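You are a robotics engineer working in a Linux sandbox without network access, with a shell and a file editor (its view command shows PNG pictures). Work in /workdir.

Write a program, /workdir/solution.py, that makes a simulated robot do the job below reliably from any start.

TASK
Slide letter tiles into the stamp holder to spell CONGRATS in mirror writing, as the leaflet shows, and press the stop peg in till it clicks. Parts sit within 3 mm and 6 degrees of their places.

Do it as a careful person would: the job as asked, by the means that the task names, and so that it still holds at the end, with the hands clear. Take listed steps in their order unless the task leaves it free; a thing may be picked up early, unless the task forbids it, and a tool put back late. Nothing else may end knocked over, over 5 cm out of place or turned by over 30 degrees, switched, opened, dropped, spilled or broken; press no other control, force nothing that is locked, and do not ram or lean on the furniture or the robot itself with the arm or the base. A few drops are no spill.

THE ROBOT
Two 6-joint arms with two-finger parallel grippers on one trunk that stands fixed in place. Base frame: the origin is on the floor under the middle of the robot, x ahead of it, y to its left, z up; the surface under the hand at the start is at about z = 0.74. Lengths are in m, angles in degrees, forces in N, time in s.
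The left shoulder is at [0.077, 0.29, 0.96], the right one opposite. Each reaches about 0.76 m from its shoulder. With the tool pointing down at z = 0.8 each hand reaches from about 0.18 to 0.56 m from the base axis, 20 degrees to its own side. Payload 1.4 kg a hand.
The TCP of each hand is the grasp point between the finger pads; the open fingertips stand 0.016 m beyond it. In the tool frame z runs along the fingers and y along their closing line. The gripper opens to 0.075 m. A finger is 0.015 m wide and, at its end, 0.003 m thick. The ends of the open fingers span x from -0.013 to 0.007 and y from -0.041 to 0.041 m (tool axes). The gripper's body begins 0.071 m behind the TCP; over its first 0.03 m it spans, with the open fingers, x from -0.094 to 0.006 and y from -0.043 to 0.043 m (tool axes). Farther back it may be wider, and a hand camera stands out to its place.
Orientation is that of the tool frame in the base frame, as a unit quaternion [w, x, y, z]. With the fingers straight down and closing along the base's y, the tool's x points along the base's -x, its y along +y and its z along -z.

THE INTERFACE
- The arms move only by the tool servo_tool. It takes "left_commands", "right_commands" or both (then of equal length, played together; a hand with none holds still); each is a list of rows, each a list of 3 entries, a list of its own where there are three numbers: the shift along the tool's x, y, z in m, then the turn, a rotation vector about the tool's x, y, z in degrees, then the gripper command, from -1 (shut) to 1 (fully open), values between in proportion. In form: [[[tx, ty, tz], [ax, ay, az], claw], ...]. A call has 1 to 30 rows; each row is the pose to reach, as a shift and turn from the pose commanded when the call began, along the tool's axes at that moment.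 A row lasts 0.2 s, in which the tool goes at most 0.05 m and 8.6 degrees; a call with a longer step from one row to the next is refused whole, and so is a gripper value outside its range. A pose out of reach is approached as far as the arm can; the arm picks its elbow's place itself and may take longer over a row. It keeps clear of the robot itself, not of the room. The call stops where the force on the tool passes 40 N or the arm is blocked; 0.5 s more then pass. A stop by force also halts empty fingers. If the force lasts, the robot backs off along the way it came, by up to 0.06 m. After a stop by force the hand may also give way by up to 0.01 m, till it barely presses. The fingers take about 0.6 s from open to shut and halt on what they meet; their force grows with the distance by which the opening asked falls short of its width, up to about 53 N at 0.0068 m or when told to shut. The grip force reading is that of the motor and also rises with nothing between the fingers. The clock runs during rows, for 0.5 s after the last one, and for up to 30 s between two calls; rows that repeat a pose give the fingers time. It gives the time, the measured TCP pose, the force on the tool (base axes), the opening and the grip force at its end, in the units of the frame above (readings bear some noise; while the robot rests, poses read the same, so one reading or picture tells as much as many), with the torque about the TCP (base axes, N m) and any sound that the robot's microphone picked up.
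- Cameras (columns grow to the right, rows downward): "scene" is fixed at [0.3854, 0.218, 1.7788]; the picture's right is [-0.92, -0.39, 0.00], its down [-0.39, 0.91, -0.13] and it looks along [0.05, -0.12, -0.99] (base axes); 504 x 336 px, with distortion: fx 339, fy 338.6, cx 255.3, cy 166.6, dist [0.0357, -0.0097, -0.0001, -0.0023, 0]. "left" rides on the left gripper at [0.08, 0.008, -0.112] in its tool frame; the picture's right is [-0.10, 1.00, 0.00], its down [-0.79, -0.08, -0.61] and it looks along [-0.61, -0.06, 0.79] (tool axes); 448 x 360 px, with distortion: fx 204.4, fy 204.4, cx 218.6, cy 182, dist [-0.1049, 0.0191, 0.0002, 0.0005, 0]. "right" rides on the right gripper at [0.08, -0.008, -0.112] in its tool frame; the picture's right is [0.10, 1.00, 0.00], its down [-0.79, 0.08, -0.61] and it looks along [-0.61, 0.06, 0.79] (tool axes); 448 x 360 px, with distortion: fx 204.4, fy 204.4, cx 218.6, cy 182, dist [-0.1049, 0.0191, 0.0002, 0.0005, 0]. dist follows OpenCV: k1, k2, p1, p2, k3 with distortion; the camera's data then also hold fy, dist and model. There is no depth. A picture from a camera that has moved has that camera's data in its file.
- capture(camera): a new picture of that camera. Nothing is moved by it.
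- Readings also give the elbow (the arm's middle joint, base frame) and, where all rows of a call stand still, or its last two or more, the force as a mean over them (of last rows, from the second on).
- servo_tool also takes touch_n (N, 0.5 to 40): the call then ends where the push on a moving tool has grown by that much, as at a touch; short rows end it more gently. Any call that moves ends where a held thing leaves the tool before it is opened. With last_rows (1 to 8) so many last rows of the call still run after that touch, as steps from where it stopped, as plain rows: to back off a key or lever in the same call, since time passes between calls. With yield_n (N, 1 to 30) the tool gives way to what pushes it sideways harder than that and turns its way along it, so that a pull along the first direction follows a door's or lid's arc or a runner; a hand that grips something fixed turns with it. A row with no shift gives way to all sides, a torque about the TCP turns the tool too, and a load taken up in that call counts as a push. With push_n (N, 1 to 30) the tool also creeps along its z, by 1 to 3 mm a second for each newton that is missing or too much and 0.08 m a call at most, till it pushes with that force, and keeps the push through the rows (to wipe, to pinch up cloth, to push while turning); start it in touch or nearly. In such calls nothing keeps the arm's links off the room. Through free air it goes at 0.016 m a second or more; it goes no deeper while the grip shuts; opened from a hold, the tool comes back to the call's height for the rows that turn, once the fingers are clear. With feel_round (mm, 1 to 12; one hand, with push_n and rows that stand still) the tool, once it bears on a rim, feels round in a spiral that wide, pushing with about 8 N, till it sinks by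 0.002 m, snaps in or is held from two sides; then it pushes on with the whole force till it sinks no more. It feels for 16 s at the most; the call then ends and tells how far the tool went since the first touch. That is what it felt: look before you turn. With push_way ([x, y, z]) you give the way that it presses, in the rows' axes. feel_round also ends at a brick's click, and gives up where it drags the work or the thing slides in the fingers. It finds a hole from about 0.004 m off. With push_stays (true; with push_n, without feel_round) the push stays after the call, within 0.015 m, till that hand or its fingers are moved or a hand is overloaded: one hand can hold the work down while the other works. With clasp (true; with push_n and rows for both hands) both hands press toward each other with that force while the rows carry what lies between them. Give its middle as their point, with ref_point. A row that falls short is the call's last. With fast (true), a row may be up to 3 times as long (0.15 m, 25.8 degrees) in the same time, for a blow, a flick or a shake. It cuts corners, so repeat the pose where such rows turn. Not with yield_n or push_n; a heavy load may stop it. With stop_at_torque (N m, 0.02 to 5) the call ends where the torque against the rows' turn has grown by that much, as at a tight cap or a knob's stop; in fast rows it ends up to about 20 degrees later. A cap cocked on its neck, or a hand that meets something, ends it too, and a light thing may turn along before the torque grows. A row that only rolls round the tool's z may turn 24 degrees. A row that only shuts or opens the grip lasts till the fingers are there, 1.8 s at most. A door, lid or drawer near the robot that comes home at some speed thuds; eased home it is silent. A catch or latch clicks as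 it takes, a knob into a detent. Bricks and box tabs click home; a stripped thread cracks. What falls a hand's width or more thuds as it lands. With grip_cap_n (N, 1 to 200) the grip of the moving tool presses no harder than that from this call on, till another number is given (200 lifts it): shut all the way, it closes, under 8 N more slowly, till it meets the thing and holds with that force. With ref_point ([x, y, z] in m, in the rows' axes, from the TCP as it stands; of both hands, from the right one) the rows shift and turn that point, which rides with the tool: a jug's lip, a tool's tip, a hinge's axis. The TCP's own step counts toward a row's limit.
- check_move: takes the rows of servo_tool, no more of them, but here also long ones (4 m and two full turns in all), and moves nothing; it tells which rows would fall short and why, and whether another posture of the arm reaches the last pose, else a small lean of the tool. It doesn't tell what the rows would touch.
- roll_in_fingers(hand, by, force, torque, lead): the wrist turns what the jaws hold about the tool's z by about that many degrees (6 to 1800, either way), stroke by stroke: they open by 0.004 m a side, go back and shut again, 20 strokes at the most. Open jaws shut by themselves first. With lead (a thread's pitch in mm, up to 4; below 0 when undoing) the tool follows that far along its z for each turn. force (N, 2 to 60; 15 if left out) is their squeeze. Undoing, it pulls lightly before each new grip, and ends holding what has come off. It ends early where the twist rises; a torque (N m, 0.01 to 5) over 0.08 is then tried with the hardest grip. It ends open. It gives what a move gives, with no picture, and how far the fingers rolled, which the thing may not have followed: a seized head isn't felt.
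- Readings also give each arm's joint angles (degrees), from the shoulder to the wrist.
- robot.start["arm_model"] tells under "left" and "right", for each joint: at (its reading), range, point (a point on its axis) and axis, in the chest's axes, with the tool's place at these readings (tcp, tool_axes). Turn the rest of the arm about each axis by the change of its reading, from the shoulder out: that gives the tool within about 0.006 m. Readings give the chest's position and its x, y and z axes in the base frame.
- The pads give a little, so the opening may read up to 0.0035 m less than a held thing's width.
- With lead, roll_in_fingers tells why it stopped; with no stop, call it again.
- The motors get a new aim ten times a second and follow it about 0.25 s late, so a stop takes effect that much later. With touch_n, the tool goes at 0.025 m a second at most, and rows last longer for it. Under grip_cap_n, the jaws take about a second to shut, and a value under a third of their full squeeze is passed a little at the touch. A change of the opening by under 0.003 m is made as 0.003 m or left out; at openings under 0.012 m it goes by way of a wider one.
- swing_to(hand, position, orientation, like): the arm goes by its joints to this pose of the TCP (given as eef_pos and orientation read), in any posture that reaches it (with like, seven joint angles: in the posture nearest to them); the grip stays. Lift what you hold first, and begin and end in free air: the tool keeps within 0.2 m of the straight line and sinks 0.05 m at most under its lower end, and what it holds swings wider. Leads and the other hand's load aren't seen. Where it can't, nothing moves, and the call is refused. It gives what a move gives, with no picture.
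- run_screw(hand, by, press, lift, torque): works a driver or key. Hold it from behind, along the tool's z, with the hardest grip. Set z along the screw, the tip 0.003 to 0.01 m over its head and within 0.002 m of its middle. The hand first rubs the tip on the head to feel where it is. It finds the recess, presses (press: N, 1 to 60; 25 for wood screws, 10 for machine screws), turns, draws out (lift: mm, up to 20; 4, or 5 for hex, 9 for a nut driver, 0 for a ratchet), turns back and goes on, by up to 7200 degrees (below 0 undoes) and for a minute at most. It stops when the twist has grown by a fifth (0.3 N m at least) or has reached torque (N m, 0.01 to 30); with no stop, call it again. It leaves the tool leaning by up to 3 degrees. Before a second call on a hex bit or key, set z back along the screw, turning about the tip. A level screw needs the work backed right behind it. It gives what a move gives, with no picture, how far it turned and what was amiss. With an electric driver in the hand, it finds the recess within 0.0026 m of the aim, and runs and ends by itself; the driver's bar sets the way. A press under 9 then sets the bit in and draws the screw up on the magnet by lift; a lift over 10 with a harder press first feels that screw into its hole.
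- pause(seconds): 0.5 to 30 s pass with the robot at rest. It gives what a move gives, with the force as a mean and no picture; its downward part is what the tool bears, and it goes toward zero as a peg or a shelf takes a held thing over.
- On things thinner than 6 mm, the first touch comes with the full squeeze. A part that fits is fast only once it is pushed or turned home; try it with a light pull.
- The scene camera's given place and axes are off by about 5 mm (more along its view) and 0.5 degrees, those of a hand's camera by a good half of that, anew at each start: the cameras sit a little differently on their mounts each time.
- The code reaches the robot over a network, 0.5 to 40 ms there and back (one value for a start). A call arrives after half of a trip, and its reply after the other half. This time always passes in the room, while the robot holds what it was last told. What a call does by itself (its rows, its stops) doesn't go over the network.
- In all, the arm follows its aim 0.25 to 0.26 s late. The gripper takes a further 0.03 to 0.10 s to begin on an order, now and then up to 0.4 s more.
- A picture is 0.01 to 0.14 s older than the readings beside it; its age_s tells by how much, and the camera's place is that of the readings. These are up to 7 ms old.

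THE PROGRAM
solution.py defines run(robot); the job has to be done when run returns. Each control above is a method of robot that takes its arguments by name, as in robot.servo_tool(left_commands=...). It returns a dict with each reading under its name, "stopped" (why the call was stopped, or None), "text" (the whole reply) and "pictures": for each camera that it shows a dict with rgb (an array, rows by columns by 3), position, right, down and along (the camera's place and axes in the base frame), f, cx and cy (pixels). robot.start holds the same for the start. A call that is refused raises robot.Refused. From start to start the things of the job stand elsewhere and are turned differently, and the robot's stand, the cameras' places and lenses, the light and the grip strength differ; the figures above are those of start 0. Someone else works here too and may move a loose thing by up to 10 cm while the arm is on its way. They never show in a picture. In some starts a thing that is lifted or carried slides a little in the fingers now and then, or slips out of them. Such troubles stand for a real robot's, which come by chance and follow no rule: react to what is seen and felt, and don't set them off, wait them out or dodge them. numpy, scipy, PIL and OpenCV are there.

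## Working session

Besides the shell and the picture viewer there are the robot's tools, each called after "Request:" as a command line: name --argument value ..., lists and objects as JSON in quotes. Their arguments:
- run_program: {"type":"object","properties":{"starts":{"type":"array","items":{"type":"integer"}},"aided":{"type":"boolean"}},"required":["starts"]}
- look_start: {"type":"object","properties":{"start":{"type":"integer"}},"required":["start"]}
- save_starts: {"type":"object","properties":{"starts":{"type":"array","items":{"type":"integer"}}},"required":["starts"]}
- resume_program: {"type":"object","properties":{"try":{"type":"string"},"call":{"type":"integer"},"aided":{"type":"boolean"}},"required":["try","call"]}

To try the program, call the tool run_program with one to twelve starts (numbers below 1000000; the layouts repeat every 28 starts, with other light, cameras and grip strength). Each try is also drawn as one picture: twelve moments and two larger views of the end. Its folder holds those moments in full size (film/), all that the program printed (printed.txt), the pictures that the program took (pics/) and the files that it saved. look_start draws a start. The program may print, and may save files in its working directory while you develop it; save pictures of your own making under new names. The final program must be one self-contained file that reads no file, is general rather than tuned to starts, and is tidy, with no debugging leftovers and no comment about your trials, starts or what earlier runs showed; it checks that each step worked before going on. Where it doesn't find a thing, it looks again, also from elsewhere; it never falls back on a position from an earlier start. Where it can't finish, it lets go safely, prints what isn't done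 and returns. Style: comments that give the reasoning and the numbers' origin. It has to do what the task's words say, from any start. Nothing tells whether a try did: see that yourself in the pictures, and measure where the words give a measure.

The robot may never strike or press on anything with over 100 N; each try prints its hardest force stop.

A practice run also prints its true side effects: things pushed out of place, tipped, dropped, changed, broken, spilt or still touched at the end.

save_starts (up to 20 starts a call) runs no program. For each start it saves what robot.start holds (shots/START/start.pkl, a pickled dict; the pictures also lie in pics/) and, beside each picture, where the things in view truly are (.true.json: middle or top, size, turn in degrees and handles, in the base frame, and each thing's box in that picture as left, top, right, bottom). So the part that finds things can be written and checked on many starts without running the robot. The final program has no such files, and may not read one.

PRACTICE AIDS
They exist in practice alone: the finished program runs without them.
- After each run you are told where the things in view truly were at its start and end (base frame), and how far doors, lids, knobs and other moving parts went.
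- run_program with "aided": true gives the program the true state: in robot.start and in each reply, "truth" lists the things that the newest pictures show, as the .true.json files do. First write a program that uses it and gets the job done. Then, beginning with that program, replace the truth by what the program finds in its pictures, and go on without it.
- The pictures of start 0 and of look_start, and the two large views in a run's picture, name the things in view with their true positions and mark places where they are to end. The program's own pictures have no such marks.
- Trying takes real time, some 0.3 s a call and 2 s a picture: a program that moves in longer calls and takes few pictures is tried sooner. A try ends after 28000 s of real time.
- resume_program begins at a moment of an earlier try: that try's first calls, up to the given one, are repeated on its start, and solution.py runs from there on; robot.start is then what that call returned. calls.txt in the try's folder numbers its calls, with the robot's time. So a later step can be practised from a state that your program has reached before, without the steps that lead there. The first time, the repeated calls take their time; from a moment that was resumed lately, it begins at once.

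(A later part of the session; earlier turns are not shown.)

Request:
run_program --starts '[238,239,240,241,252,259,261,264,271,274,277,279]'

```text
start 238: the program ran to its end; ended at 992 s after 562 calls; force stops 0; side effects: none; picture: runs/046_start238/film.png
truly, at the start (base frame, m): stamp holder middle [0.388, 0.014, 0.751], turned -125.0 degrees; letter s tile middle [0.642, 0.019, 0.752], turned -132.0 degrees; letter t tile middle [0.498, -0.131, 0.752], turned -159.0 degrees; letter a tile middle [0.211, -0.077, 0.752], turned 49.0 degrees; letter r tile middle [0.482, -0.008, 0.752], turned -89.0 degrees; letter g tile middle [0.591, -0.055, 0.752], turned -59.0 degrees; letter n tile middle [0.533, -0.033, 0.752], turned -20.0 degrees; letter o tile middle [0.285, -0.272, 0.752], turned 76.0 degrees; letter c tile middle [0.424, -0.128, 0.752], turned -172.0 degrees; teal stop peg middle [0.237, -0.175, 0.761], turned 152.0 degrees; peg block middle [0.237, -0.175, 0.747], turned -118.0 degrees; letter y tile middle [0.368, -0.205, 0.752], turned -119.0 degrees; letter e tile middle [0.552, 0.078, 0.752], turned -144.0 degrees; stamp leaflet middle [0.592, -0.331, 0.873], turned -140.0 degrees; red velvet bar middle [0.152, -0.4, 0.753], turned -126.0 degrees
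truly, at the end (base frame, m): stamp holder middle [0.388, 0.014, 0.751], turned -125.0 degrees; letter s tile middle [0.44, 0.087, 0.766], turned -125.0 degrees; letter t tile middle [0.428, 0.069, 0.766], turned -125.0 degrees; letter a tile middle [0.415, 0.051, 0.766], turned -125.0 degrees; letter r tile middle [0.402, 0.033, 0.766], turned -125.0 degrees; letter g tile middle [0.39, 0.016, 0.766], turned -125.0 degrees; letter n tile middle [0.377, -0.002, 0.766], turned 55.0 degrees; letter o tile middle [0.364, -0.02, 0.766], turned 55.0 degrees; letter c tile middle [0.352, -0.038, 0.766], turned -125.0 degrees; teal stop peg middle [0.338, -0.057, 0.761], turned 178.0 degrees; letter y tile middle [0.368, -0.205, 0.752], turned -119.0 degrees; red velvet bar middle [0.152, -0.4, 0.753], turned -126.0 degrees; peg block middle [0.238, -0.175, 0.747], turned -118.0 degrees; stamp leaflet middle [0.592, -0.331, 0.873], turned -140.0 degrees; blondie middle [0.085, -0.46, 0.753], turned -143.0 degrees
truly, parts that move: pink box inner wall turns from 90 (shut) to 0 (open) degrees: -0 at the start, -0 to -0 on the way, -0 at the end; pink box wall top turns from 90 (shut) to 0 (open) degrees: -0 at the start, -0 to -0 on the way, -0 at the end

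start 239: the program ran to its end; ended at 964 s after 554 calls; force stops 0; side effects: none; picture: runs/046_start239/film.png
truly, at the start (base frame, m): stamp holder middle [0.472, 0.013, 0.751], turned -140.0 degrees; letter s tile middle [0.626, -0.023, 0.752], turned -91.0 degrees; letter t tile middle [0.37, 0.11, 0.752], turned 95.0 degrees; letter a tile middle [0.48, 0.141, 0.752], turned 165.0 degrees; letter r tile middle [0.314, 0.044, 0.752], turned 48.0 degrees; letter g tile middle [0.55, 0.198, 0.752], turned 98.0 degrees; letter n tile middle [0.591, -0.077, 0.752], turned -133.0 degrees; letter o tile middle [0.676, 0.087, 0.752], turned -60.0 degrees; letter c tile middle [0.436, -0.22, 0.752], turned 131.0 degrees; teal stop peg middle [0.277, -0.093, 0.761], turned 159.0 degrees; letter y tile middle [0.438, -0.134, 0.752], turned -119.0 degrees; peg block middle [0.277, -0.093, 0.747], turned -111.0 degrees; red velvet bar middle [0.223, -0.329, 0.753], turned -126.0 degrees; lemon bar middle [0.159, -0.265, 0.753], turned -139.0 degrees; blondie middle [0.156, -0.389, 0.753], turned -143.0 degrees; stamp leaflet middle [0.687, -0.248, 0.873], turned -133.0 degrees
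truly, at the end (base frame, m): stamp holder middle [0.472, 0.013, 0.751], turned -140.0 degrees; letter s tile middle [0.541, 0.071, 0.766], turned -140.0 degrees; letter t tile middle [0.524, 0.057, 0.766], turned -140.0 degrees; letter a tile middle [0.507, 0.043, 0.766], turned -140.0 degrees; letter r tile middle [0.49, 0.029, 0.766], turned -140.0 degrees; letter g tile middle [0.474, 0.015, 0.766], turned -140.0 degrees; letter n tile middle [0.457, 0.001, 0.766], turned -140.0 degrees; letter o tile middle [0.44, -0.013, 0.766], turned 40.0 degrees; letter c tile middle [0.423, -0.027, 0.766], turned -140.0 degrees; teal stop peg middle [0.405, -0.042, 0.761], turned 109.0 degrees; red velvet bar middle [0.223, -0.329, 0.753], turned -126.0 degrees; blondie middle [0.156, -0.389, 0.753], turned -143.0 degrees; lemon bar middle [0.159, -0.265, 0.753], turned -139.0 degrees

start 240: the program ran to its end; ended at 800 s after 455 calls; force stops 0; side effects: none; picture: runs/046_start240/film.png
truly, at the start (base frame, m): stamp holder middle [0.522, 0.008, 0.751], turned -127.0 degrees; letter s tile middle [0.739, 0.113, 0.752], turned -151.0 degrees; letter t tile middle [0.445, 0.125, 0.752], turned 148.0 degrees; letter a tile middle [0.535, -0.123, 0.752], turned 36.0 degrees; letter r tile middle [0.488, 0.089, 0.752], turned -5.0 degrees; letter g tile middle [0.702, 0.206, 0.752], turned 110.0 degrees; letter n tile middle [0.515, 0.152, 0.752], turned 0.0 degrees; letter o tile middle [0.571, -0.082, 0.752], turned 166.0 degrees; letter c tile middle [0.314, -0.046, 0.752], turned 102.0 degrees; teal stop peg middle [0.371, -0.097, 0.761], turned 109.0 degrees; peg block middle [0.371, -0.097, 0.747], turned -161.0 degrees;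 letter y tile middle [0.474, -0.17, 0.752], turned -119.0 degrees; lemon bar middle [0.194, -0.301, 0.753], turned -139.0 degrees; red velvet bar middle [0.258, -0.364, 0.753], turned -126.0 degrees; blondie middle [0.191, -0.424, 0.753], turned -143.0 degrees; stamp leaflet middle [0.698, -0.284, 0.873], turned -145.0 degrees
truly, at the end (base frame, m): stamp holder middle [0.522, 0.008, 0.751], turned -127.0 degrees; letter s tile middle [0.576, 0.079, 0.766], turned -127.0 degrees; letter t tile middle [0.563, 0.062, 0.766], turned -127.0 degrees; letter a tile middle [0.55, 0.045, 0.766], turned -127.0 degrees; letter r tile middle [0.536, 0.028, 0.766], turned -127.0 degrees; letter g tile middle [0.8, 0.197, 0.752], turned 126.0 degrees; letter n tile middle [0.515, 0.152, 0.752], turned 0.0 degrees; letter o tile middle [0.571, -0.082, 0.752], turned 166.0 degrees; letter c tile middle [0.314, -0.046, 0.752], turned 102.0 degrees; teal stop peg middle [0.371, -0.097, 0.761], turned 109.0 degrees; red velvet bar middle [0.258, -0.364, 0.753], turned -126.0 degrees; lemon bar middle [0.194, -0.301, 0.753], turned -139.0 degrees; blondie middle [0.191, -0.424, 0.753], turned -143.0 degrees; letter y tile middle [0.474, -0.17, 0.752], turned -119.0 degrees; peg block middle [0.371, -0.097, 0.747], turned -161.0 degrees
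truly, parts that move: pink box inner wall turns from 90 (shut) to 0 (open) degrees: -0 at the start, -0 to -0 on the way, -0 at the end
S is not where it should be
G is not where it should be
G is out of reach
G is out of reach
G is out of reach
G is out of reach
G is out of reach
G is out of reach
G is out of reach
Not put in: G, N, O, C, peg

start 241: the program ran to its end; ended at 840 s after 519 calls; force stops 0; side effects: none; picture: runs/046_start241/film.png
truly, at the start (base frame, m): stamp holder middle [0.457, -0.088, 0.751], turned -136.0 degrees; letter s tile middle [0.59, 0.051, 0.752], turned -151.0 degrees; letter t tile middle [0.28, -0.24, 0.752], turned 137.0 degrees; letter a tile middle [0.3, -0.1, 0.752], turned 91.0 degrees; letter r tile middle [0.563, -0.097, 0.752], turned -32.0 degrees; letter g tile middle [0.489, -0.161, 0.752], turned 77.0 degrees; letter n tile middle [0.66, -0.044, 0.752], turned 31.0 degrees; letter o tile middle [0.41, -0.323, 0.752], turned -118.0 degrees; letter c tile middle [0.409, -0.011, 0.752], turned 170.0 degrees; teal stop peg middle [0.336, -0.214, 0.761], turned 154.0 degrees; peg block middle [0.336, -0.214, 0.747], turned -116.0 degrees; letter y tile middle [0.438, -0.276, 0.752], turned -119.0 degrees; lemon bar middle [0.159, -0.407, 0.753], turned -139.0 degrees; red velvet bar middle [0.223, -0.47, 0.753], turned -126.0 degrees; letter e tile middle [0.622, 0.007, 0.752], turned -144.0 degrees
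truly, at the end (base frame, m): stamp holder middle [0.457, -0.088, 0.751], turned -136.0 degrees; letter s tile middle [0.522, -0.025, 0.766], turned -136.0 degrees; letter t tile middle [0.506, -0.04, 0.766], turned -136.0 degrees; letter a tile middle [0.49, -0.055, 0.766], turned -136.0 degrees; letter r tile middle [0.475, -0.07, 0.766], turned -136.0 degrees; letter g tile middle [0.459, -0.085, 0.766], turned -136.0 degrees; letter n tile middle [0.443, -0.101, 0.766], turned 44.0 degrees; letter o tile middle [0.427, -0.115, 0.766], turned -136.0 degrees; letter c tile middle [0.412, -0.131, 0.766], turned -136.0 degrees; teal stop peg middle [0.394, -0.148, 0.761], turned 106.0 degrees; peg block middle [0.335, -0.214, 0.747], turned -116.0 degrees; red velvet bar middle [0.223, -0.47, 0.753], turned -126.0 degrees; lemon bar middle [0.159, -0.407, 0.753], turned -139.0 degrees; letter y tile middle [0.438, -0.276, 0.752], turned -119.0 degrees; blondie middle [0.156, -0.53, 0.753], turned -143.0 degrees; brownie middle [0.092, -0.467, 0.753], turned -130.0 degrees
truly, parts that move: pink box inner wall turns from 90 (shut) to 0 (open) degrees: -0 at the start, -0 to -0 on the way, -0 at the end

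start 252: the program ran to its end; ended at 1052 s after 658 calls; force stops 0; side effects: none; picture: runs/046_start252/film.png
truly, at the start (base frame, m): stamp holder middle [0.432, 0.091, 0.751], turned 32.0 degrees; letter s tile middle [0.624, 0.032, 0.752], turned -102.0 degrees; letter t tile middle [0.496, -0.103, 0.752], turned -137.0 degrees; letter a tile middle [0.438, -0.083, 0.752], turned -20.0 degrees; letter r tile middle [0.571, 0.216, 0.752], turned -128.0 degrees; letter g tile middle [0.471, -0.026, 0.752], turned 163.0 degrees; letter n tile middle [0.303, -0.156, 0.752], turned 180.0 degrees; letter o tile middle [0.692, 0.064, 0.752], turned 55.0 degrees; letter c tile middle [0.553, -0.087, 0.752], turned -36.0 degrees; teal stop peg middle [0.283, -0.232, 0.761], turned 175.0 degrees; peg block middle [0.283, -0.232, 0.747], turned -95.0 degrees; letter y tile middle [0.368, -0.205, 0.752], turned -119.0 degrees; letter e tile middle [0.552, 0.078, 0.752], turned -144.0 degrees; red velvet bar middle [0.152, -0.4, 0.753], turned -126.0 degrees
truly, at the end (base frame, m): stamp holder middle [0.432, 0.091, 0.751], turned 32.0 degrees; letter s tile middle [0.355, 0.044, 0.766], turned -148.0 degrees; letter t tile middle [0.374, 0.055, 0.766], turned 32.0 degrees; letter a tile middle [0.392, 0.067, 0.766], turned 32.0 degrees; letter r tile middle [0.411, 0.078, 0.766], turned 32.0 degrees; letter g tile middle [0.429, 0.09, 0.766], turned 32.0 degrees; letter n tile middle [0.448, 0.101, 0.766], turned -148.0 degrees; letter o tile middle [0.466, 0.113, 0.766], turned -148.0 degrees; letter c tile middle [0.485, 0.124, 0.766], turned 32.0 degrees; teal stop peg middle [0.506, 0.137, 0.762], turned -66.0 degrees; peg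 block middle [0.283, -0.231, 0.747], turned -95.0 degrees; red velvet bar middle [0.152, -0.4, 0.753], turned -126.0 degrees; letter y tile middle [0.368, -0.205, 0.752], turned -119.0 degrees
truly, parts that move: pink box inner wall turns from 90 (shut) to 0 (open) degrees: -0 at the start, -0 to -0 on the way, -0 at the end

start 259: the program ran to its end; ended at 1245 s after 720 calls; force stops 0; side effects: none; picture: runs/046_start259/film.png
truly, at the start (base frame, m): stamp holder middle [0.627, 0.096, 0.751], turned -31.0 degrees; letter s tile middle [0.464, -0.039, 0.752], turned -97.0 degrees; letter t tile middle [0.271, -0.117, 0.752], turned -110.0 degrees; letter a tile middle [0.533, -0.014, 0.752], turned -72.0 degrees; letter r tile middle [0.227, -0.025, 0.752], turned 124.0 degrees; letter g tile middle [0.395, 0.113, 0.752], turned -82.0 degrees; letter n tile middle [0.382, -0.114, 0.752], turned -140.0 degrees; letter o tile middle [0.39, -0.213, 0.752], turned 130.0 degrees; letter c tile middle [0.283, -0.054, 0.752], turned -84.0 degrees; teal stop peg middle [0.278, -0.275, 0.761], turned 145.0 degrees; letter y tile middle [0.332, -0.24, 0.752], turned -119.0 degrees; peg block middle [0.278, -0.275, 0.747], turned -125.0 degrees; letter e tile middle [0.516, 0.042, 0.752], turned -144.0 degrees; stamp leaflet middle [0.678, -0.24, 0.873], turned -143.0 degrees
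truly, at the end (base frame, m): stamp holder middle [0.628, 0.093, 0.751], turned -31.0 degrees; letter s tile middle [0.552, 0.138, 0.766], turned -31.0 degrees; letter t tile middle [0.571, 0.127, 0.766], turned -31.0 degrees; letter a tile middle [0.59, 0.116, 0.766], turned -31.0 degrees; letter r tile middle [0.609, 0.105, 0.766], turned -31.0 degrees; letter g tile middle [0.628, 0.094, 0.766], turned -31.0 degrees; letter n tile middle [0.647, 0.082, 0.766], turned -31.0 degrees; letter o tile middle [0.665, 0.071, 0.766], turned 149.0 degrees; letter c tile middle [0.684, 0.06, 0.766], turned -31.0 degrees; teal stop peg middle [0.703, 0.048, 0.761], turned -157.0 degrees; peg block middle [0.278, -0.275, 0.747], turned -125.0 degrees; letter y tile middle [0.332, -0.24, 0.752], turned -119.0 degrees
truly, parts that move: pink box inner wall turns from 90 (shut) to 0 (open) degrees: -0 at the start, -0 to -0 on the way, -0 at the end

start 261: the program ran to its end; ended at 1060 s after 651 calls; force stops 0; side effects: none; picture: runs/046_start261/film.png
truly, at the start (base frame, m): stamp holder middle [0.438, -0.023, 0.751], turned -139.0 degrees; letter s tile middle [0.585, -0.002, 0.752], turned -122.0 degrees; letter t tile middle [0.308, -0.009, 0.752], turned 112.0 degrees; letter a tile middle [0.62, -0.05, 0.752], turned -20.0 degrees; letter r tile middle [0.388, 0.077, 0.752], turned 64.0 degrees; letter g tile middle [0.463, 0.158, 0.752], turned -164.0 degrees; letter n tile middle [0.658, 0.034, 0.752], turned 167.0 degrees; letter o tile middle [0.349, 0.042, 0.752], turned -176.0 degrees; letter c tile middle [0.547, -0.129, 0.752], turned -139.0 degrees; teal stop peg middle [0.258, -0.185, 0.761], turned 116.0 degrees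; peg block middle [0.258, -0.185, 0.747], turned -154.0 degrees; letter y tile middle [0.368, -0.205, 0.752], turned -119.0 degrees; letter e tile middle [0.552, 0.078, 0.752], turned -144.0 degrees; stamp leaflet middle [0.674, -0.252, 0.873], turned -136.0 degrees
truly, at the end (base frame, m): stamp holder middle [0.438, -0.023, 0.751], turned -139.0 degrees; letter s tile middle [0.505, 0.037, 0.766], turned -139.0 degrees; letter t tile middle [0.489, 0.022, 0.766], turned -139.0 degrees; letter a tile middle [0.472, 0.008, 0.766], turned -139.0 degrees; letter r tile middle [0.456, -0.007, 0.766], turned -139.0 degrees; letter g tile middle [0.44, -0.021, 0.766], turned -139.0 degrees; letter n tile middle [0.424, -0.035, 0.766], turned 41.0 degrees; letter o tile middle [0.407, -0.05, 0.766], turned -139.0 degrees; letter c tile middle [0.39, -0.064, 0.766], turned -139.0 degrees; teal stop peg middle [0.372, -0.079, 0.761], turned 97.0 degrees; letter y tile middle [0.368, -0.205, 0.752], turned -119.0 degrees; peg block middle [0.258, -0.185, 0.747], turned -154.0 degrees
truly, parts that move: pink box inner wall turns from 90 (shut) to 0 (open) degrees: -0 at the start, -0 to -0 on the way, -0 at the end; pink box wall top turns from 90 (shut) to 0 (open) degrees: -0 at the start, -0 to -0 on the way, -0 at the end
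the way to C has changed

start 264: the program ran to its end; ended at 1095 s after 632 calls; force stops 0; side effects: none; picture: runs/046_start264/film.png
truly, at the start (base frame, m): stamp holder middle [0.328, 0.013, 0.751], turned -148.0 degrees; letter s tile middle [0.572, -0.009, 0.752], turned -150.0 degrees; letter t tile middle [0.37, -0.079, 0.752], turned 179.0 degrees; letter a tile middle [0.206, -0.076, 0.752], turned 8.0 degrees; letter r tile middle [0.469, -0.235, 0.752], turned 68.0 degrees; letter g tile middle [0.49, -0.084, 0.752], turned 104.0 degrees; letter n tile middle [0.44, -0.141, 0.752], turned -129.0 degrees; letter o tile middle [0.524, -0.202, 0.752], turned 51.0 degrees; letter c tile middle [0.447, 0.176, 0.752], turned 38.0 degrees; teal stop peg middle [0.188, -0.203, 0.761], turned 169.0 degrees; letter y tile middle [0.332, -0.24, 0.752], turned -119.0 degrees; peg block middle [0.188, -0.203, 0.747], turned -101.0 degrees; letter e tile middle [0.516, 0.042, 0.752], turned -144.0 degrees; stamp leaflet middle [0.637, -0.297, 0.873], turned -132.0 degrees
truly, at the end (base frame, m): stamp holder middle [0.364, 0.062, 0.751], turned -147.0 degrees; letter s tile middle [0.44, 0.111, 0.766], turned -147.0 degrees; letter t tile middle [0.421, 0.099, 0.766], turned -147.0 degrees; letter a tile middle [0.403, 0.087, 0.766], turned -147.0 degrees; letter r tile middle [0.385, 0.076, 0.766], turned -147.0 degrees; letter g tile middle [0.366, 0.064, 0.766], turned -147.0 degrees; letter n tile middle [0.348, 0.052, 0.766], turned -147.0 degrees; letter o tile middle [0.33, 0.04, 0.766], turned -147.0 degrees; letter c tile middle [0.311, 0.029, 0.766], turned -147.0 degrees; teal stop peg middle [0.29, 0.015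, 0.762], turned -158.0 degrees; letter y tile middle [0.332, -0.24, 0.752], turned -119.0 degrees; peg block middle [0.189, -0.202, 0.747], turned -101.0 degrees; red velvet bar middle [0.117, -0.435, 0.753], turned -126.0 degrees
holder is not where it should be

start 271: the program ran to its end; ended at 841 s after 509 calls; force stops 0; side effects: none; picture: runs/046_start271/film.png
truly, at the start (base frame, m): stamp holder middle [0.478, -0.07, 0.751], turned -133.0 degrees; letter s tile middle [0.622, -0.058, 0.752], turned -145.0 degrees; letter t tile middle [0.382, -0.335, 0.752], turned 10.0 degrees; letter a tile middle [0.285, -0.051, 0.752], turned -56.0 degrees; letter r tile middle [0.464, 0.016, 0.752], turned 32.0 degrees; letter g tile middle [0.294, -0.348, 0.752], turned -75.0 degrees; letter n tile middle [0.61, -0.144, 0.752], turned 88.0 degrees; letter o tile middle [0.448, -0.292, 0.752], turned -35.0 degrees; letter c tile middle [0.413, 0.076, 0.752], turned 140.0 degrees; teal stop peg middle [0.237, -0.176, 0.761], turned 106.0 degrees; letter y tile middle [0.403, -0.24, 0.752], turned -119.0 degrees; peg block middle [0.237, -0.176, 0.747], turned -164.0 degrees; red velvet bar middle [0.187, -0.435, 0.753], turned -126.0 degrees; stamp leaflet middle [0.626, -0.346, 0.873], turned -140.0 degrees; letter e tile middle [0.587, 0.042, 0.752], turned -144.0 degrees; blondie middle [0.12, -0.495, 0.753], turned -143.0 degrees
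truly, at the end (base frame, m): stamp holder middle [0.478, -0.07, 0.751], turned -133.0 degrees; letter s tile middle [0.54, -0.004, 0.766], turned -133.0 degrees; letter t tile middle [0.525, -0.02, 0.766], turned -133.0 degrees; letter a tile middle [0.51, -0.036, 0.766], turned -133.0 degrees; letter r tile middle [0.495, -0.052, 0.766], turned -133.0 degrees; letter g tile middle [0.48, -0.067, 0.766], turned -133.0 degrees; letter n tile middle [0.465, -0.083, 0.766], turned 47.0 degrees; letter o tile middle [0.45, -0.099, 0.766], turned -133.0 degrees; letter c tile middle [0.435, -0.115, 0.766], turned -133.0 degrees; teal stop peg middle [0.419, -0.133, 0.761], turned 123.0 degrees; red velvet bar middle [0.187, -0.435, 0.753], turned -126.0 degrees; letter y tile middle [0.403, -0.24, 0.752], turned -119.0 degrees; peg block middle [0.239, -0.175, 0.747], turned -164.0 degrees; blondie middle [0.12, -0.495, 0.753], turned -143.0 degrees; stamp leaflet middle [0.626, -0.346, 0.873], turned -140.0 degrees
truly, parts that move: pink box inner wall turns from 90 (shut) to 0 (open) degrees: -0 at the start, -0 to -0 on the way, -0 at the end

start 274: the program ran to its end; ended at 1295 s after 795 calls; force stops 0; side effects: none; picture: runs/046_start274/film.png
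truly, at the start (base frame, m): stamp holder middle [0.516, 0.223, 0.751], turned 46.0 degrees; letter s tile middle [0.603, -0.083, 0.752], turned -122.0 degrees; letter t tile middle [0.415, 0.084, 0.752], turned 143.0 degrees; letter a tile middle [0.251, -0.296, 0.752], turned 177.0 degrees; letter r tile middle [0.447, -0.2, 0.752], turned 76.0 degrees; letter g tile middle [0.411, -0.041, 0.752], turned 161.0 degrees; letter n tile middle [0.547, 0.01, 0.752], turned -126.0 degrees; letter o tile middle [0.445, 0.025, 0.752], turned 74.0 degrees; letter c tile middle [0.29, -0.092, 0.752], turned -86.0 degrees; teal stop peg middle [0.247, -0.175, 0.761], turned 148.0 degrees; peg block middle [0.247, -0.175, 0.747], turned -122.0 degrees; letter y tile middle [0.368, -0.205, 0.752], turned -119.0 degrees; letter e tile middle [0.552, 0.078, 0.752], turned -144.0 degrees
truly, at the end (base frame, m): stamp holder middle [0.513, 0.219, 0.751], turned 45.0 degrees; letter s tile middle [0.449, 0.156, 0.766], turned -135.0 degrees; letter t tile middle [0.465, 0.171, 0.766], turned 45.0 degrees; letter a tile middle [0.48, 0.186, 0.766], turned 45.0 degrees; letter r tile middle [0.496, 0.202, 0.766], turned 45.0 degrees; letter g tile middle [0.511, 0.217, 0.766], turned 45.0 degrees; letter n tile middle [0.527, 0.233, 0.766], turned 45.0 degrees; letter o tile middle [0.542, 0.248, 0.766], turned 45.0 degrees; letter c tile middle [0.558, 0.263, 0.766], turned 45.0 degrees; teal stop peg middle [0.575, 0.28, 0.761], turned -122.0 degrees; letter y tile middle [0.368, -0.205, 0.752], turned -119.0 degrees; peg block middle [0.247, -0.175, 0.747], turned -122.0 degrees
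truly, parts that move: pink box inner wall turns from 90 (shut) to 0 (open) degrees: -0 at the start, -0 to -0 on the way, -0 at the end; pink box wall top turns from 90 (shut) to 0 (open) degrees: -0 at the start, -0 to -0 on the way, -0 at the end; pink box front wall turns from 90 (shut) to 0 (open) degrees: -0 at the start, -0 to -0 on the way, -0 at the end; pink box left front ear turns from 90 (shut) to 0 (open) degrees: -0 at the start, -0 to -0 on the way, -0 at the end
O is not where it should be

start 277: the program ran to its end; ended at 1015 s after 563 calls; force stops 0; side effects: none; picture: runs/046_start277/film.png
truly, at the start (base frame, m): stamp holder middle [0.465, -0.045, 0.751], turned -131.0 degrees; letter s tile middle [0.669, 0.028, 0.752], turned -98.0 degrees; letter t tile middle [0.277, -0.063, 0.752], turned 156.0 degrees; letter a tile middle [0.423, -0.297, 0.752], turned 111.0 degrees; letter r tile middle [0.527, 0.105, 0.752], turned -126.0 degrees; letter g tile middle [0.511, -0.141, 0.752], turned -127.0 degrees; letter n tile middle [0.349, -0.044, 0.752], turned -140.0 degrees; letter o tile middle [0.57, -0.158, 0.752], turned 175.0 degrees; letter c tile middle [0.639, -0.07, 0.752], turned 168.0 degrees; teal stop peg middle [0.296, -0.144, 0.761], turned 159.0 degrees; red velvet bar middle [0.187, -0.435, 0.753], turned -126.0 degrees; blondie middle [0.12, -0.495, 0.753], turned -143.0 degrees; peg block middle [0.296, -0.144, 0.747], turned -111.0 degrees; letter e tile middle [0.587, 0.042, 0.752], turned -144.0 degrees; pink box inner wall middle [0.015, -0.536, 0.741], turned to -0.0 degrees (shut 90.0, open 0.0); letter y tile middle [0.403, -0.24, 0.752], turned -119.0 degrees
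truly, at the end (base frame, m): stamp holder middle [0.465, -0.045, 0.751], turned -131.0 degrees; letter s tile middle [0.525, 0.023, 0.766], turned -131.0 degrees; letter t tile middle [0.511, 0.006, 0.766], turned -131.0 degrees; letter a tile middle [0.496, -0.01, 0.766], turned -131.0 degrees; letter r tile middle [0.482, -0.027, 0.766], turned -131.0 degrees; letter g tile middle [0.467, -0.043, 0.766], turned -131.0 degrees; letter n tile middle [0.453, -0.059, 0.766], turned 49.0 degrees; letter o tile middle [0.439, -0.076, 0.766], turned -131.0 degrees; letter c tile middle [0.424, -0.092, 0.766], turned -131.0 degrees; teal stop peg middle [0.408, -0.11, 0.761], turned 162.0 degrees; red velvet bar middle [0.187, -0.435, 0.753], turned -126.0 degrees; letter y tile middle [0.403, -0.24, 0.752], turned -119.0 degrees; peg block middle [0.296, -0.144, 0.747], turned -111.0 degrees; blondie middle [0.12, -0.495, 0.753], turned -143.0 degrees
truly, parts that move: pink box inner wall turns from 90 (shut) to 0 (open) degrees: -0 at the start, -0 to -0 on the way, -0 at the end
S is not where it should be
R is not where it should be

start 279: the program ran to its end; ended at 896 s after 524 calls; force stops 0; side effects: none; picture: runs/046_start279/film.png
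truly, at the start (base frame, m): stamp holder middle [0.462, 0.102, 0.751], turned -136.0 degrees; letter s tile middle [0.663, 0.1, 0.752], turned -120.0 degrees; letter t tile middle [0.309, 0.009, 0.752], turned 180.0 degrees; letter a tile middle [0.479, 0.223, 0.752], turned 174.0 degrees; letter r tile middle [0.576, 0.196, 0.752], turned -171.0 degrees; letter g tile middle [0.472, -0.006, 0.752], turned 147.0 degrees; letter n tile middle [0.35, -0.187, 0.752], turned 3.0 degrees; letter o tile middle [0.515, 0.033, 0.752], turned 102.0 degrees; letter c tile middle [0.602, 0.06, 0.752], turned 124.0 degrees; teal stop peg middle [0.384, -0.089, 0.761], turned 126.0 degrees; peg block middle [0.384, -0.089, 0.747], turned -144.0 degrees; letter y tile middle [0.438, -0.134, 0.752], turned -119.0 degrees; lemon bar middle [0.159, -0.265, 0.753], turned -139.0 degrees; red velvet bar middle [0.223, -0.329, 0.753], turned -126.0 degrees; blondie middle [0.156, -0.389, 0.753], turned -143.0 degrees; letter e tile middle [0.622, 0.148, 0.752], turned -144.0 degrees
truly, at the end (base frame, m): stamp holder middle [0.462, 0.102, 0.751], turned -136.0 degrees; letter s tile middle [0.527, 0.165, 0.766], turned -136.0 degrees; letter t tile middle [0.511, 0.15, 0.766], turned -136.0 degrees; letter a tile middle [0.496, 0.134, 0.766], turned -136.0 degrees; letter r tile middle [0.48, 0.119, 0.766], turned -136.0 degrees; letter g tile middle [0.464, 0.104, 0.766], turned -136.0 degrees; letter n tile middle [0.449, 0.089, 0.766], turned -136.0 degrees; letter o tile middle [0.433, 0.074, 0.766], turned -136.0 degrees; letter c tile middle [0.418, 0.058, 0.766], turned -136.0 degrees; teal stop peg middle [0.401, 0.041, 0.761], turned 125.0 degrees; red velvet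 bar middle [0.223, -0.329, 0.753], turned -126.0 degrees; blondie middle [0.156, -0.389, 0.753], turned -143.0 degrees; lemon bar middle [0.159, -0.265, 0.753], turned -139.0 degrees
truly, parts that move: pink box left front ear turns from 90 (shut) to 0 (open) degrees: -0 at the start, -0 to -0 on the way, -0 at the end
```

View /workdir/runs/046_start240/film.png

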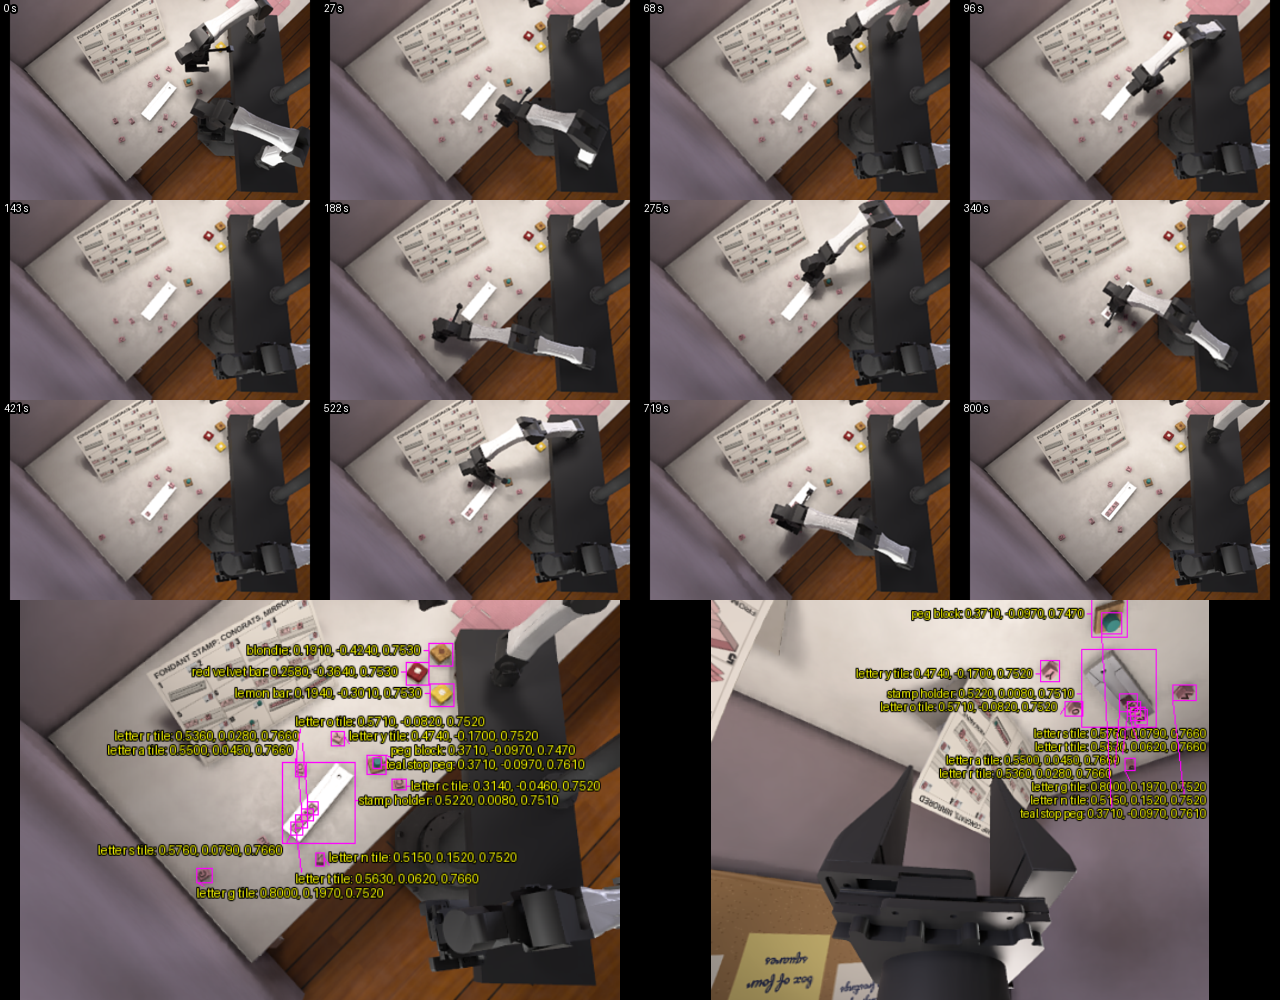

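```bash
cd /workdir; cat dev/parts/e_plan.py
```

```text
# ------------------------------------------------------------------------- planning

NARROW, WIDE = 38, 54  # openings: 8 or 16 mm to spare on either side of a tile or the knob
SET_X = 104  # a tile is set down as near the bay's wide mouth as it stands safely
RUN_UP = 9  # the fingers come down this far behind a tile that they are to push
HOVER = 6  # and are lined up this high over one that they are to drag
BACK = frame((0, 0, -35))  # the tool drawn back along its fingers
MIDDLE = np.array([400, 0, 0])  # both arms reach this easily
# The plate that the arms stand on, their feet, and the points of a hand that the robot
# keeps clear of these; fitted to what check_move allows.
TRUNK = Solid(box(-200, 163, -600, 600, 50, 120),
              *(prism(arc(60, y, 60, 60), 100, 300) for y in (-300, 300)))
GUARD = np.vstack([ribs(FULL_WIDTH, 4), box(-93, 6, -63, 63, -70, -50),
                   box(-68, -20, -24, 24, -200, -100), box(72, 98, -10, 10, -132, -108)])
WRIST, WRIST_BULK = np.array([-TCP, -TCP - LINKS[4]]), 75  # its two motors, in tool axes


def trunk_gap(hand, q):
    """How far the robot itself takes a hand to be from its body; it goes by the readings."""
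    return TRUNK.distance(apply(forward(hand, q), GUARD)).min(-1)


def raised(pose, height):
    return frame(np.multiply.outer(height, Z)) @ pose


def fingertips(yaw, tilt, lean, height):
    """Tool poses with the lowest part of the shut fingertips at this height over the origin."""
    poses = hanging((0, 0, 0), yaw, tilt, lean)
    corners = apply(poses, ribs(0, 2))
    lowest = corners[..., 2:] < corners[..., 2:].min(1, keepdims=True) + 0.5
    return frame(height * Z - (corners * lowest).sum(1) / lowest.sum(1)) @ poses


def grips(name):
    """Tool poses, in a thing's frame, that hold it; and a cost, least when nearly upright.

    The fingertips stay 8.5 mm above its underside, which is 4 mm clear of the bay's walls.
    """
    yaws, xs, heights = {"peg": (range(0, 360, 15), [0], (PIN + 8.5, PIN + 12.5)),
                         "holder": ((0, 180), range(-80, 41, 20), [8.5])}.get(
                             name, (range(0, 360, 90), [0], [8.5]))
    yaw, tilt, x, height = combinations(yaws, range(-30, 51, 5), xs, heights)
    # The knob ends next to a tile, so the wedge of each finger is centred on it.
    shift = np.clip(2 - tilt / 10, -1, 2) * (name == "peg")
    poses = hanging(np.outer(x, X), yaw, tilt) @ frame(np.outer(shift, X) + (6 - TIP) * Z)
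    lowest = apply(poses, finger(0))[..., 2].min(-1)
    cost = ((tilt - 5) / 35) ** 2 + np.abs(x) / 100 + (height - heights[0]) / 8
    return raised(poses, height - lowest), cost


def pushers():
    """Poses of the shut fingers against a tile's rear face, in its frame; and a cost.

    Side by side they push it squarely. Their tips ride just above the holder's lips. A
    flank that overhangs the tile bears on its top edge and tends to ride up over it.
    """
    yaw, tilt, lean = combinations(range(0, 360, 15), range(-30, 46, 15), range(-30, 31, 15))
    poses = fingertips(yaw, tilt, lean, 8)
    x, y, z = np.moveaxis(apply(poses, ribs(0, 77)), -1, 0)
    tips = apply(poses, ribs(0, 2)[ribs(0, 2)[:, 2] == TIP])[..., 0].min(1)
    x[z > TILE_TOP] = np.inf
    front = x < x.min(1, keepdims=True) + 1
    poses[:, 0, 3] += HALF - x.min(1)
    poses[:, 1, 3] -= (y * front).sum(1) / front.sum(1)
    overhang = np.arctan2(np.maximum(tips - x.min(1), 0), TILE_TOP - 8)
    askew = 2 * np.sin(np.radians(yaw)) ** 2 + ((tilt - 5) / 45) ** 2 + (lean / 30) ** 2
    return poses, askew + 8 * np.sin(overhang) ** 2


PUSHERS = pushers()


class Trouble(Exception):
    """A step cannot be done, or did not go as planned."""


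class Planner:
    """Chooses poses of a hand, by reach and by clearance from what the world holds.

    Costs share one scale: 3 at a joint's limit or an obstacle, 1 for 35 degrees of tilt,
    6 for having to stand a tile down and take it anew.
    """

    def __init__(self, world):
        self.world, self.vacated, self.block, self.wall = world, [], None, None
        self.random, self.doubt = np.random.default_rng(0), 0

    def resting(self):
        """The poses of the things that no hand holds."""
        world = self.world
        return {name: world.pose(name) for name in world.places if world.carrier(name) not in SIDE}

    def obstacles(self, skip):
        things = self.resting()
        if self.world.carrier("peg") == "room":
            self.block = frame((*things["peg"][:2, 3], 0))
        solids = [(SOLIDS[name], pose) for name, pose in things.items() if name not in skip]
        return solids + [(BLOCK, self.block)] * (self.block is not None)

    def room_at(self, spots, skip):
        """How far spots on the table are from all things."""
        return np.min([solid.distance(apply(inv(pose), spots * (1, 1, 0) + 2 * Z))
                       for solid, pose in self.obstacles(skip)], 0)

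    def ground(self):
        """Points of the table where things of the job stand or stood."""
        points = [apply(pose, SOLIDS[name].corners if name == "holder" else np.zeros((1, 3)))
                  for name, pose in self.resting().items()]
        return np.vstack(self.vacated + points)[:, :2]

    def beyond(self, points, robot=True):
        """How far points lie outside the area that these, and the robot's front, span."""
        front = [(60, 300), (60, -300), (400, 130), (400, -130)] * robot
        fence = ConvexHull([*self.ground(), *front]).equations
        return (points[..., :2] @ fence[:, :2].T + fence[:, 2]).max(-1)

    def clearance(self, tools, width, held=None, skip=()):
        """The least gap between the hand, with what it holds, and anything else."""
        parts = [*gripper(width), CAMERA]
        if held:
            parts.append(apply(self.world.local(held), SOLIDS[held].corners))
        hand = Solid(*parts)
        points = apply(tools, hand.corners)
        # Outside that area stand the walls and the leaflet, which leans back by 20 degrees.
        gap = np.minimum(points[..., 2], 40 + 0.36 * points[..., 2] - self.beyond(points)).min(-1)
        out, wall = self.wall
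        bulk = np.hstack([points @ out, apply(tools, WRIST) @ out + WRIST_BULK]).max(-1)
        gap = np.minimum(gap, wall - bulk)
        for solid, pose in self.obstacles(skip):
            local = inv(pose) @ tools
            near = norm(local[:, :2, 3]) < 300
            if near.any():
                gaps = (hand.distance(apply(inv(local[near]), solid.corners)),
                        solid.distance(apply(local[near], hand.corners)))
                gap[near] = np.minimum(gap[near], np.hstack(gaps).min(-1))
        return gap

    def strain(self, hand, tools, spare=2):
        """How near to its limits the arm is at each pose; inf out of reach."""
        q = self.world.joints(hand, tools)
        short = norm(self.world.tool(hand, q)[..., :3, 3] - tools[..., :3, 3])
        least = np.minimum(slack(q), trunk_gap(hand, q) - 4)
        return np.where((least > spare) & (short < 1), 3 * np.exp(-np.abs(least) / 12), np.inf)

    def cost(self, hand, tools, width, skip, spare=2):
        """The same with the nearness of obstacles added; inf without that many mm to spare."""
        cost = self.strain(hand, tools, spare)
        reached = np.isfinite(cost)
        if reached.any():
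            gap = self.clearance(tools[reached], width, skip=skip)
            cost[reached] += np.where(gap > spare, 3 * np.exp(-np.abs(gap) / 4), np.inf)
        return cost

    def blind(self, hand, tools, name):
        """From which of these poses the robot's plate hides a thing."""
        cameras = (tools @ self.world.lens(hand))[..., :3, 3]
        return PLATE.entry(self.world.pose(name)[:3, 3] + PINCH, cameras, 6) < 1

    def choose(self, costs):
        """The hand and index of the least cost, or None. After failures, chance has a say."""
        costs = {hand: cost + self.doubt * self.random.random(cost.shape)
                 for hand, cost in costs.items()}
        hand = min(costs, key=lambda hand: costs[hand].min())
        return (hand, costs[hand].argmin()) if np.isfinite(costs[hand].min()) else None

    def line(self, hand, q, tool, step):
        """Joint angles that take the TCP straight to a pose; the joints share the turn evenly."""
        world = self.world
        start, end = world.tool(hand, q)[:3, 3], world.joints(hand, tool)
        n = int(max(norm(tool[:3, 3] - start) / step, np.abs(end - q).max() / step * 3.5)) + 1
        poses = world.tool(hand, np.linspace(q, end, n + 1)[1:])
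        poses[:, :3, 3] = np.linspace(start, tool[:3, 3], n + 1)[1:]
        return np.clip(world.joints(hand, poses), LOW, HIGH)

    def route(self, hand, q, tool, width):
        """The lowest way up, across and down to a pose that keeps 14 mm clear, or else the best."""
        start, held, routes = self.world.tool(hand, q), self.world.held(hand), []
        for height, inwards in itertools.product((0, 70, 95, 130, 180), (0, 0.5)):
            up, over = (raised(pose, max(0, height - pose[2, 3])) for pose in (start, tool))
            half = self.world.tool(hand, self.world.joints(hand, np.array([up, over])).mean(0))
            half[:3, 3] = (up + over)[:3, 3] / 2
            half[:2, 3] += inwards * (MIDDLE - half[:3, 3])[:2]
            legs = [q[None]]
            for pose in (up, half, over, tool):
                legs.append(self.line(hand, legs[-1][-1], pose, 20))
            across = np.vstack([legs[1][-1], *legs[2:4]])
            gap = self.clearance(self.world.tool(hand, across), width, held)
            gap = min(gap.min(), trunk_gap(hand, across).min())
            # Short waits at the corners keep them from being cut when the path is smoothed.
            path = [legs[1], [legs[1][-1]] * 2, *legs[2:4], [legs[3][-1]] * 2, legs[4]]
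            routes.append((gap - height / 100 - inwards, np.vstack(path)))
            if gap > 14:
                break
        return max(routes, key=lambda route: route[0])[1]

    def seats(self, name):
        """Where a thing goes in, in the holder's frame, each way round that will do."""
        if name == "peg":
            return frame((HOLE, 0, FLOOR - PIN), np.outer(range(0, 360, 15), Z))
        return frame((SET_X, 0, FLOOR), np.outer((0, 180) if name in REVERSIBLE else (0,), Z))

    def seating(self, hand, name, holds, spare=2):
        """The cost of seating a thing, each way round (rows), with each of these grips.

        A picture tells depth poorly, so the camera had better not look across the slot.
        """
        seats = self.seats(name)[:, None]
        sight = unit((seats @ holds @ self.world.lens(hand) - seats)[..., :3, 3])
        tools = (self.world.pose("holder") @ seats @ holds).reshape(-1, 4, 4)
        # With the round peg, most of these poses are the same.
        _, some, like = np.unique(tools.round(2) + 0, True, True, axis=0)
        costs = [self.cost(hand, tools[some], width, [name], spare) for width in (2 * HALF, NARROW)]
        return np.max(costs, 0)[like].reshape(sight.shape[:2]) + 2 * sight[..., 1] ** 2

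    def grip(self, name):
        """The hand and grip to take a thing with, best one that can seat it too; or None."""
        holds, own = grips(name)
        tools, costs = self.world.pose(name) @ holds, {}
        above = raised(tools, 30)
        detour = np.inf if name == "peg" else 6  # the peg cannot be stood down on the way
        for hand in SIDE:
            costs[hand] = own + self.cost(hand, tools, NARROW, [name])
            costs[hand] += np.minimum(self.seating(hand, name, holds).min(0), detour)
            costs[hand] += 4 * (self.blind(hand, tools, name) | self.blind(hand, above, name))
            costs[hand][np.isinf(self.strain(hand, above, -2))] = np.inf
            # With the elbow straighter than this, an aim 1 mm off drops the hand by 10 mm.
            straight = self.world.joints(hand, tools)[:, 2] < 31
            costs[hand][straight] += 6 if name == "peg" else np.inf  # a tile can be dragged
        choice = self.choose(costs)
        return choice and (choice[0], holds[choice[1]])

    def stopover(self, hand, name):
        """Where to stand a held tile down so that the next grip can seat it."""
        holds, own = grips(name)
        x, y, yaw = self.random.uniform((200, -350, 0), (620, 350, 360), (6000, 3)).T
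        poses = frame(np.transpose([x, y, 0 * x]), np.outer(yaw, Z))
        spots = poses[:, :3, 3]  # open fingers need 36 mm round a tile's middle
        poses = poses[(self.room_at(spots, [name]) > 36) & (self.beyond(spots, False) < 0)][:250]
        cost = self.cost(hand, poses @ inv(self.world.local(name)), NARROW, [name])
        later = {other: own + self.seating(other, name, holds).min(0) for other in SIDE}
        # All are ranked by reach alone, which is quick; the best of them by clearance too.
        tools = poses[:, None] @ holds
        rough = [later[other] + self.strain(other, tools) for other in SIDE]
        best = np.argsort(cost + np.min(rough, (0, 2)))[:20]
        fine = [later[other] + self.cost(other, tools[best], NARROW, [name]) for other in SIDE]
        cost = cost[best] + np.min(fine, (0, 2))
        if np.isinf(cost).all():
            raise Trouble(f"no place was found to take {name} from anew")
        return poses[best[cost.argmin()]]

    def way_in(self, name):
        """The way to drag a tile towards the middle that crowds other things least."""
        place = self.world.pose(name)[:3, 3]
        angle, length = combinations(range(-75, 76, 15), (25, 45, 70, 95))
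        ways = turn(Z, angle)[:, :3, :3] @ unit(MIDDLE - place) * length[:, None]
        room = self.room_at(place + np.linspace(ways / 4, ways, 7), [name])
        # Its foot sweeps 20 mm round its middle, and open fingers need 36 mm at the end.
        lacks = 23 - room.min(0), 36 - room[-1], self.beyond(place + ways, False) - 5
        crowding = (30, 3, 10) @ np.maximum(lacks, 0)
        return ways[np.argmin(norm(place + ways - MIDDLE) + crowding)]

    def poise(self, name, spot, way):
        """The hand, and its pose with shut fingertips on a spot, that can go this way; or None."""
        yaw, tilt, lean = combinations(range(0, 360, 15), range(-40, 61, 10), range(-50, 51, 10))
        tools = frame(spot) @ fingertips(yaw, tilt, lean, 0)
        stations = [tools @ BACK, raised(tools, HOVER),
                    *(frame(t * way) @ tools for t in (0, 0.5, 1))]
        choice = self.choose({
            hand: np.max([self.cost(hand, poses, 0, [name]) for poses in stations], 0)
            + self.strain(hand, raised(tools, -20))  # pressing, the command lies that much lower
            + 3 * self.blind(hand, tools @ BACK, name) + (tilt**2 + lean**2) / 40**2
            for hand in SIDE})
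        return choice and (choice[0], tools[choice[1]])

    def overlook(self, hand, q, name):
        """A pose, not far from these joint angles, that shows a thing from steeply above."""
        spot = self.world.pose(name)[:3, 3] + PINCH
        yaw, tilt, lean, x, z = combinations(range(0, 360, 15), range(-30, 46, 15),
                                             range(-30, 31, 15), (0, 40), (65, 105))
        tools = hanging(spot, yaw, tilt, lean) @ frame(-np.transpose([x, 0 * x, z]))
        sight = (tools @ self.world.lens(hand))[:, :3, 3] - spot
        cost = self.cost(hand, tools, WIDE, []) + norm(self.world.joints(hand, tools) - q) / 60
        cost += 6 * (1 - unit(sight)[:, 2]) + norm(sight) / 100
        choice = self.choose({hand: np.where(self.blind(hand, tools, name), np.inf, cost)})
        if not choice:
            raise Trouble(f"{name} cannot be looked at")
        return tools[choice[1]]

    def pushing(self, hand, holder, start, name, skip):
        """The cost of each pusher, for sliding a tile from this x to its place."""
        poses, own = PUSHERS
        ends = [holder @ frame((x, 0, FLOOR)) @ poses for x in (start + RUN_UP, PLACES[name] - 4)]
        return own + np.max([self.cost(hand, end, 0, skip) for end in ends], 0)

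    def push(self, name):
        """The hand and pusher that slide a tile from where it is to its place."""
        holder, start = self.world.pose("holder"), self.world.local(name)[0, 3]
        choice = self.choose({hand: self.pushing(hand, holder, start, name, [name, "holder"])
                              for hand in SIDE})
        if not choice:
            raise Trouble(f"no hand can push {name} home")
        return choice[0], PUSHERS[0][choice[1]]

    def hardship(self, holder):
        """The cost of the hardest part of loading the holder, if it stood at this pose."""
        skip = ["holder", *self.world.loaded()]
        costs = [min(self.pushing(hand, holder, SET_X, WORD[0], skip).min() for hand in SIDE)]
        for name in (WORD[-1], "peg"):
            holds, own = grips(name)
            tools = holder @ self.seats(name)[0] @ holds
            costs.append(min((own + self.cost(hand, tools, NARROW, skip)).min() for hand in SIDE))
        return max(costs)

    def haul(self, goal):
        """The hand and grip to draw the holder to a pose with; None if the way is not free."""
        now, (holds, own) = self.world.pose("holder"), grips("holder")
        skip = ["holder", *self.world.loaded()]
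        others = np.vstack([apply(pose, solid.corners) for solid, pose in self.obstacles(skip)])
        way = frame(np.linspace(0, (goal - now)[:3, 3], 9)) @ now
        gaps = HOLDER.distance(apply(inv(way), others)).min(1)
        corners, (out, wall) = apply(goal, HOLDER.corners), self.wall
        # Towards the robot its end may go 60 mm past the outermost thing: at the worst it
        # then overhangs the table's edge by a quarter of its length.
        if (gaps.min() < np.clip(gaps[0] - 2, 0, 6) or (corners @ out).max() > wall - 5
                or self.beyond(corners).max() > 20 or self.beyond(corners, False).max() > 60):
            return None
        stations = (now, ["holder"]), (way[4], skip), (goal, skip)
        choice = self.choose({
            hand: np.max([self.cost(hand, pose @ holds, FULL_WIDTH, some)
                          for pose, some in stations], 0) + own for hand in SIDE})
        return choice and (choice[0], holds[choice[1]])

    def handier(self):
        """A pose nearby where an awkward holder is much easier to load; or None."""
        now, best = self.world.pose("holder"), None
        least = min(self.hardship(now), 100) - 1.5
        for length, angle in itertools.product(range(30, 141, 10), range(0, 360, 5)):
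            goal = frame(length * turn(Z, angle)[:3, 0]) @ now
            if (least > 2.5 or best is not None) and self.haul(goal):
                cost = self.hardship(goal) + length / 150
                if cost < least:
                    least, best = cost, goal
        return best

    def sight(self, view, tools, spots):
        """The chance that a tile at each spot would be read from each of these tool poses."""
        lens = self.world.lens(view.hand)
        cameras, local = tools @ lens, apply(inv(tools), spots)
        chance = np.clip((view.detail(cameras[:, None], spots) - 0.25) / 0.25, 0, 0.9)
        chance *= view.shows(apply(inv(lens), local), 25)
        chance[chance > 0] *= view.gripper.entry(lens[:3, 3], local[chance > 0], 10) > 1
        for row, camera in zip(chance, cameras):
            row[row > 0] *= PLATE.entry(camera[:3, 3], spots[row > 0], 6) > 1
        return chance

    def viewpoint(self, view, spots, weights):
        """The safe pose, of many drawn by chance, that shows most of these spots; and its worth."""
        hand = view.hand
        x, y, z, yaw, tilt, lean = self.random.uniform(
            (200, -400, 70, -110, -25, -25), (700, 400, 160, 110, 35, 25), (2000, 6)).T
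        yaw += np.degrees(np.arctan2(y - shoulder(hand)[1], x))
        tools = hanging(np.transpose([x, y, z]), yaw, tilt, lean)
        tools = tools[(self.strain(hand, tools) < 1.5) & (self.beyond(tools[:, :3, 3]) < 20)]
        worth = np.concatenate([self.sight(view, some, spots) @ weights
                                for some in np.array_split(tools, 20)])
        best = np.argsort(-worth)[:100]
        worth = np.where(self.clearance(tools[best], WIDE) > 15, worth[best], -1)
        return worth.max(), hand, tools[best[worth.argmax()]]
```

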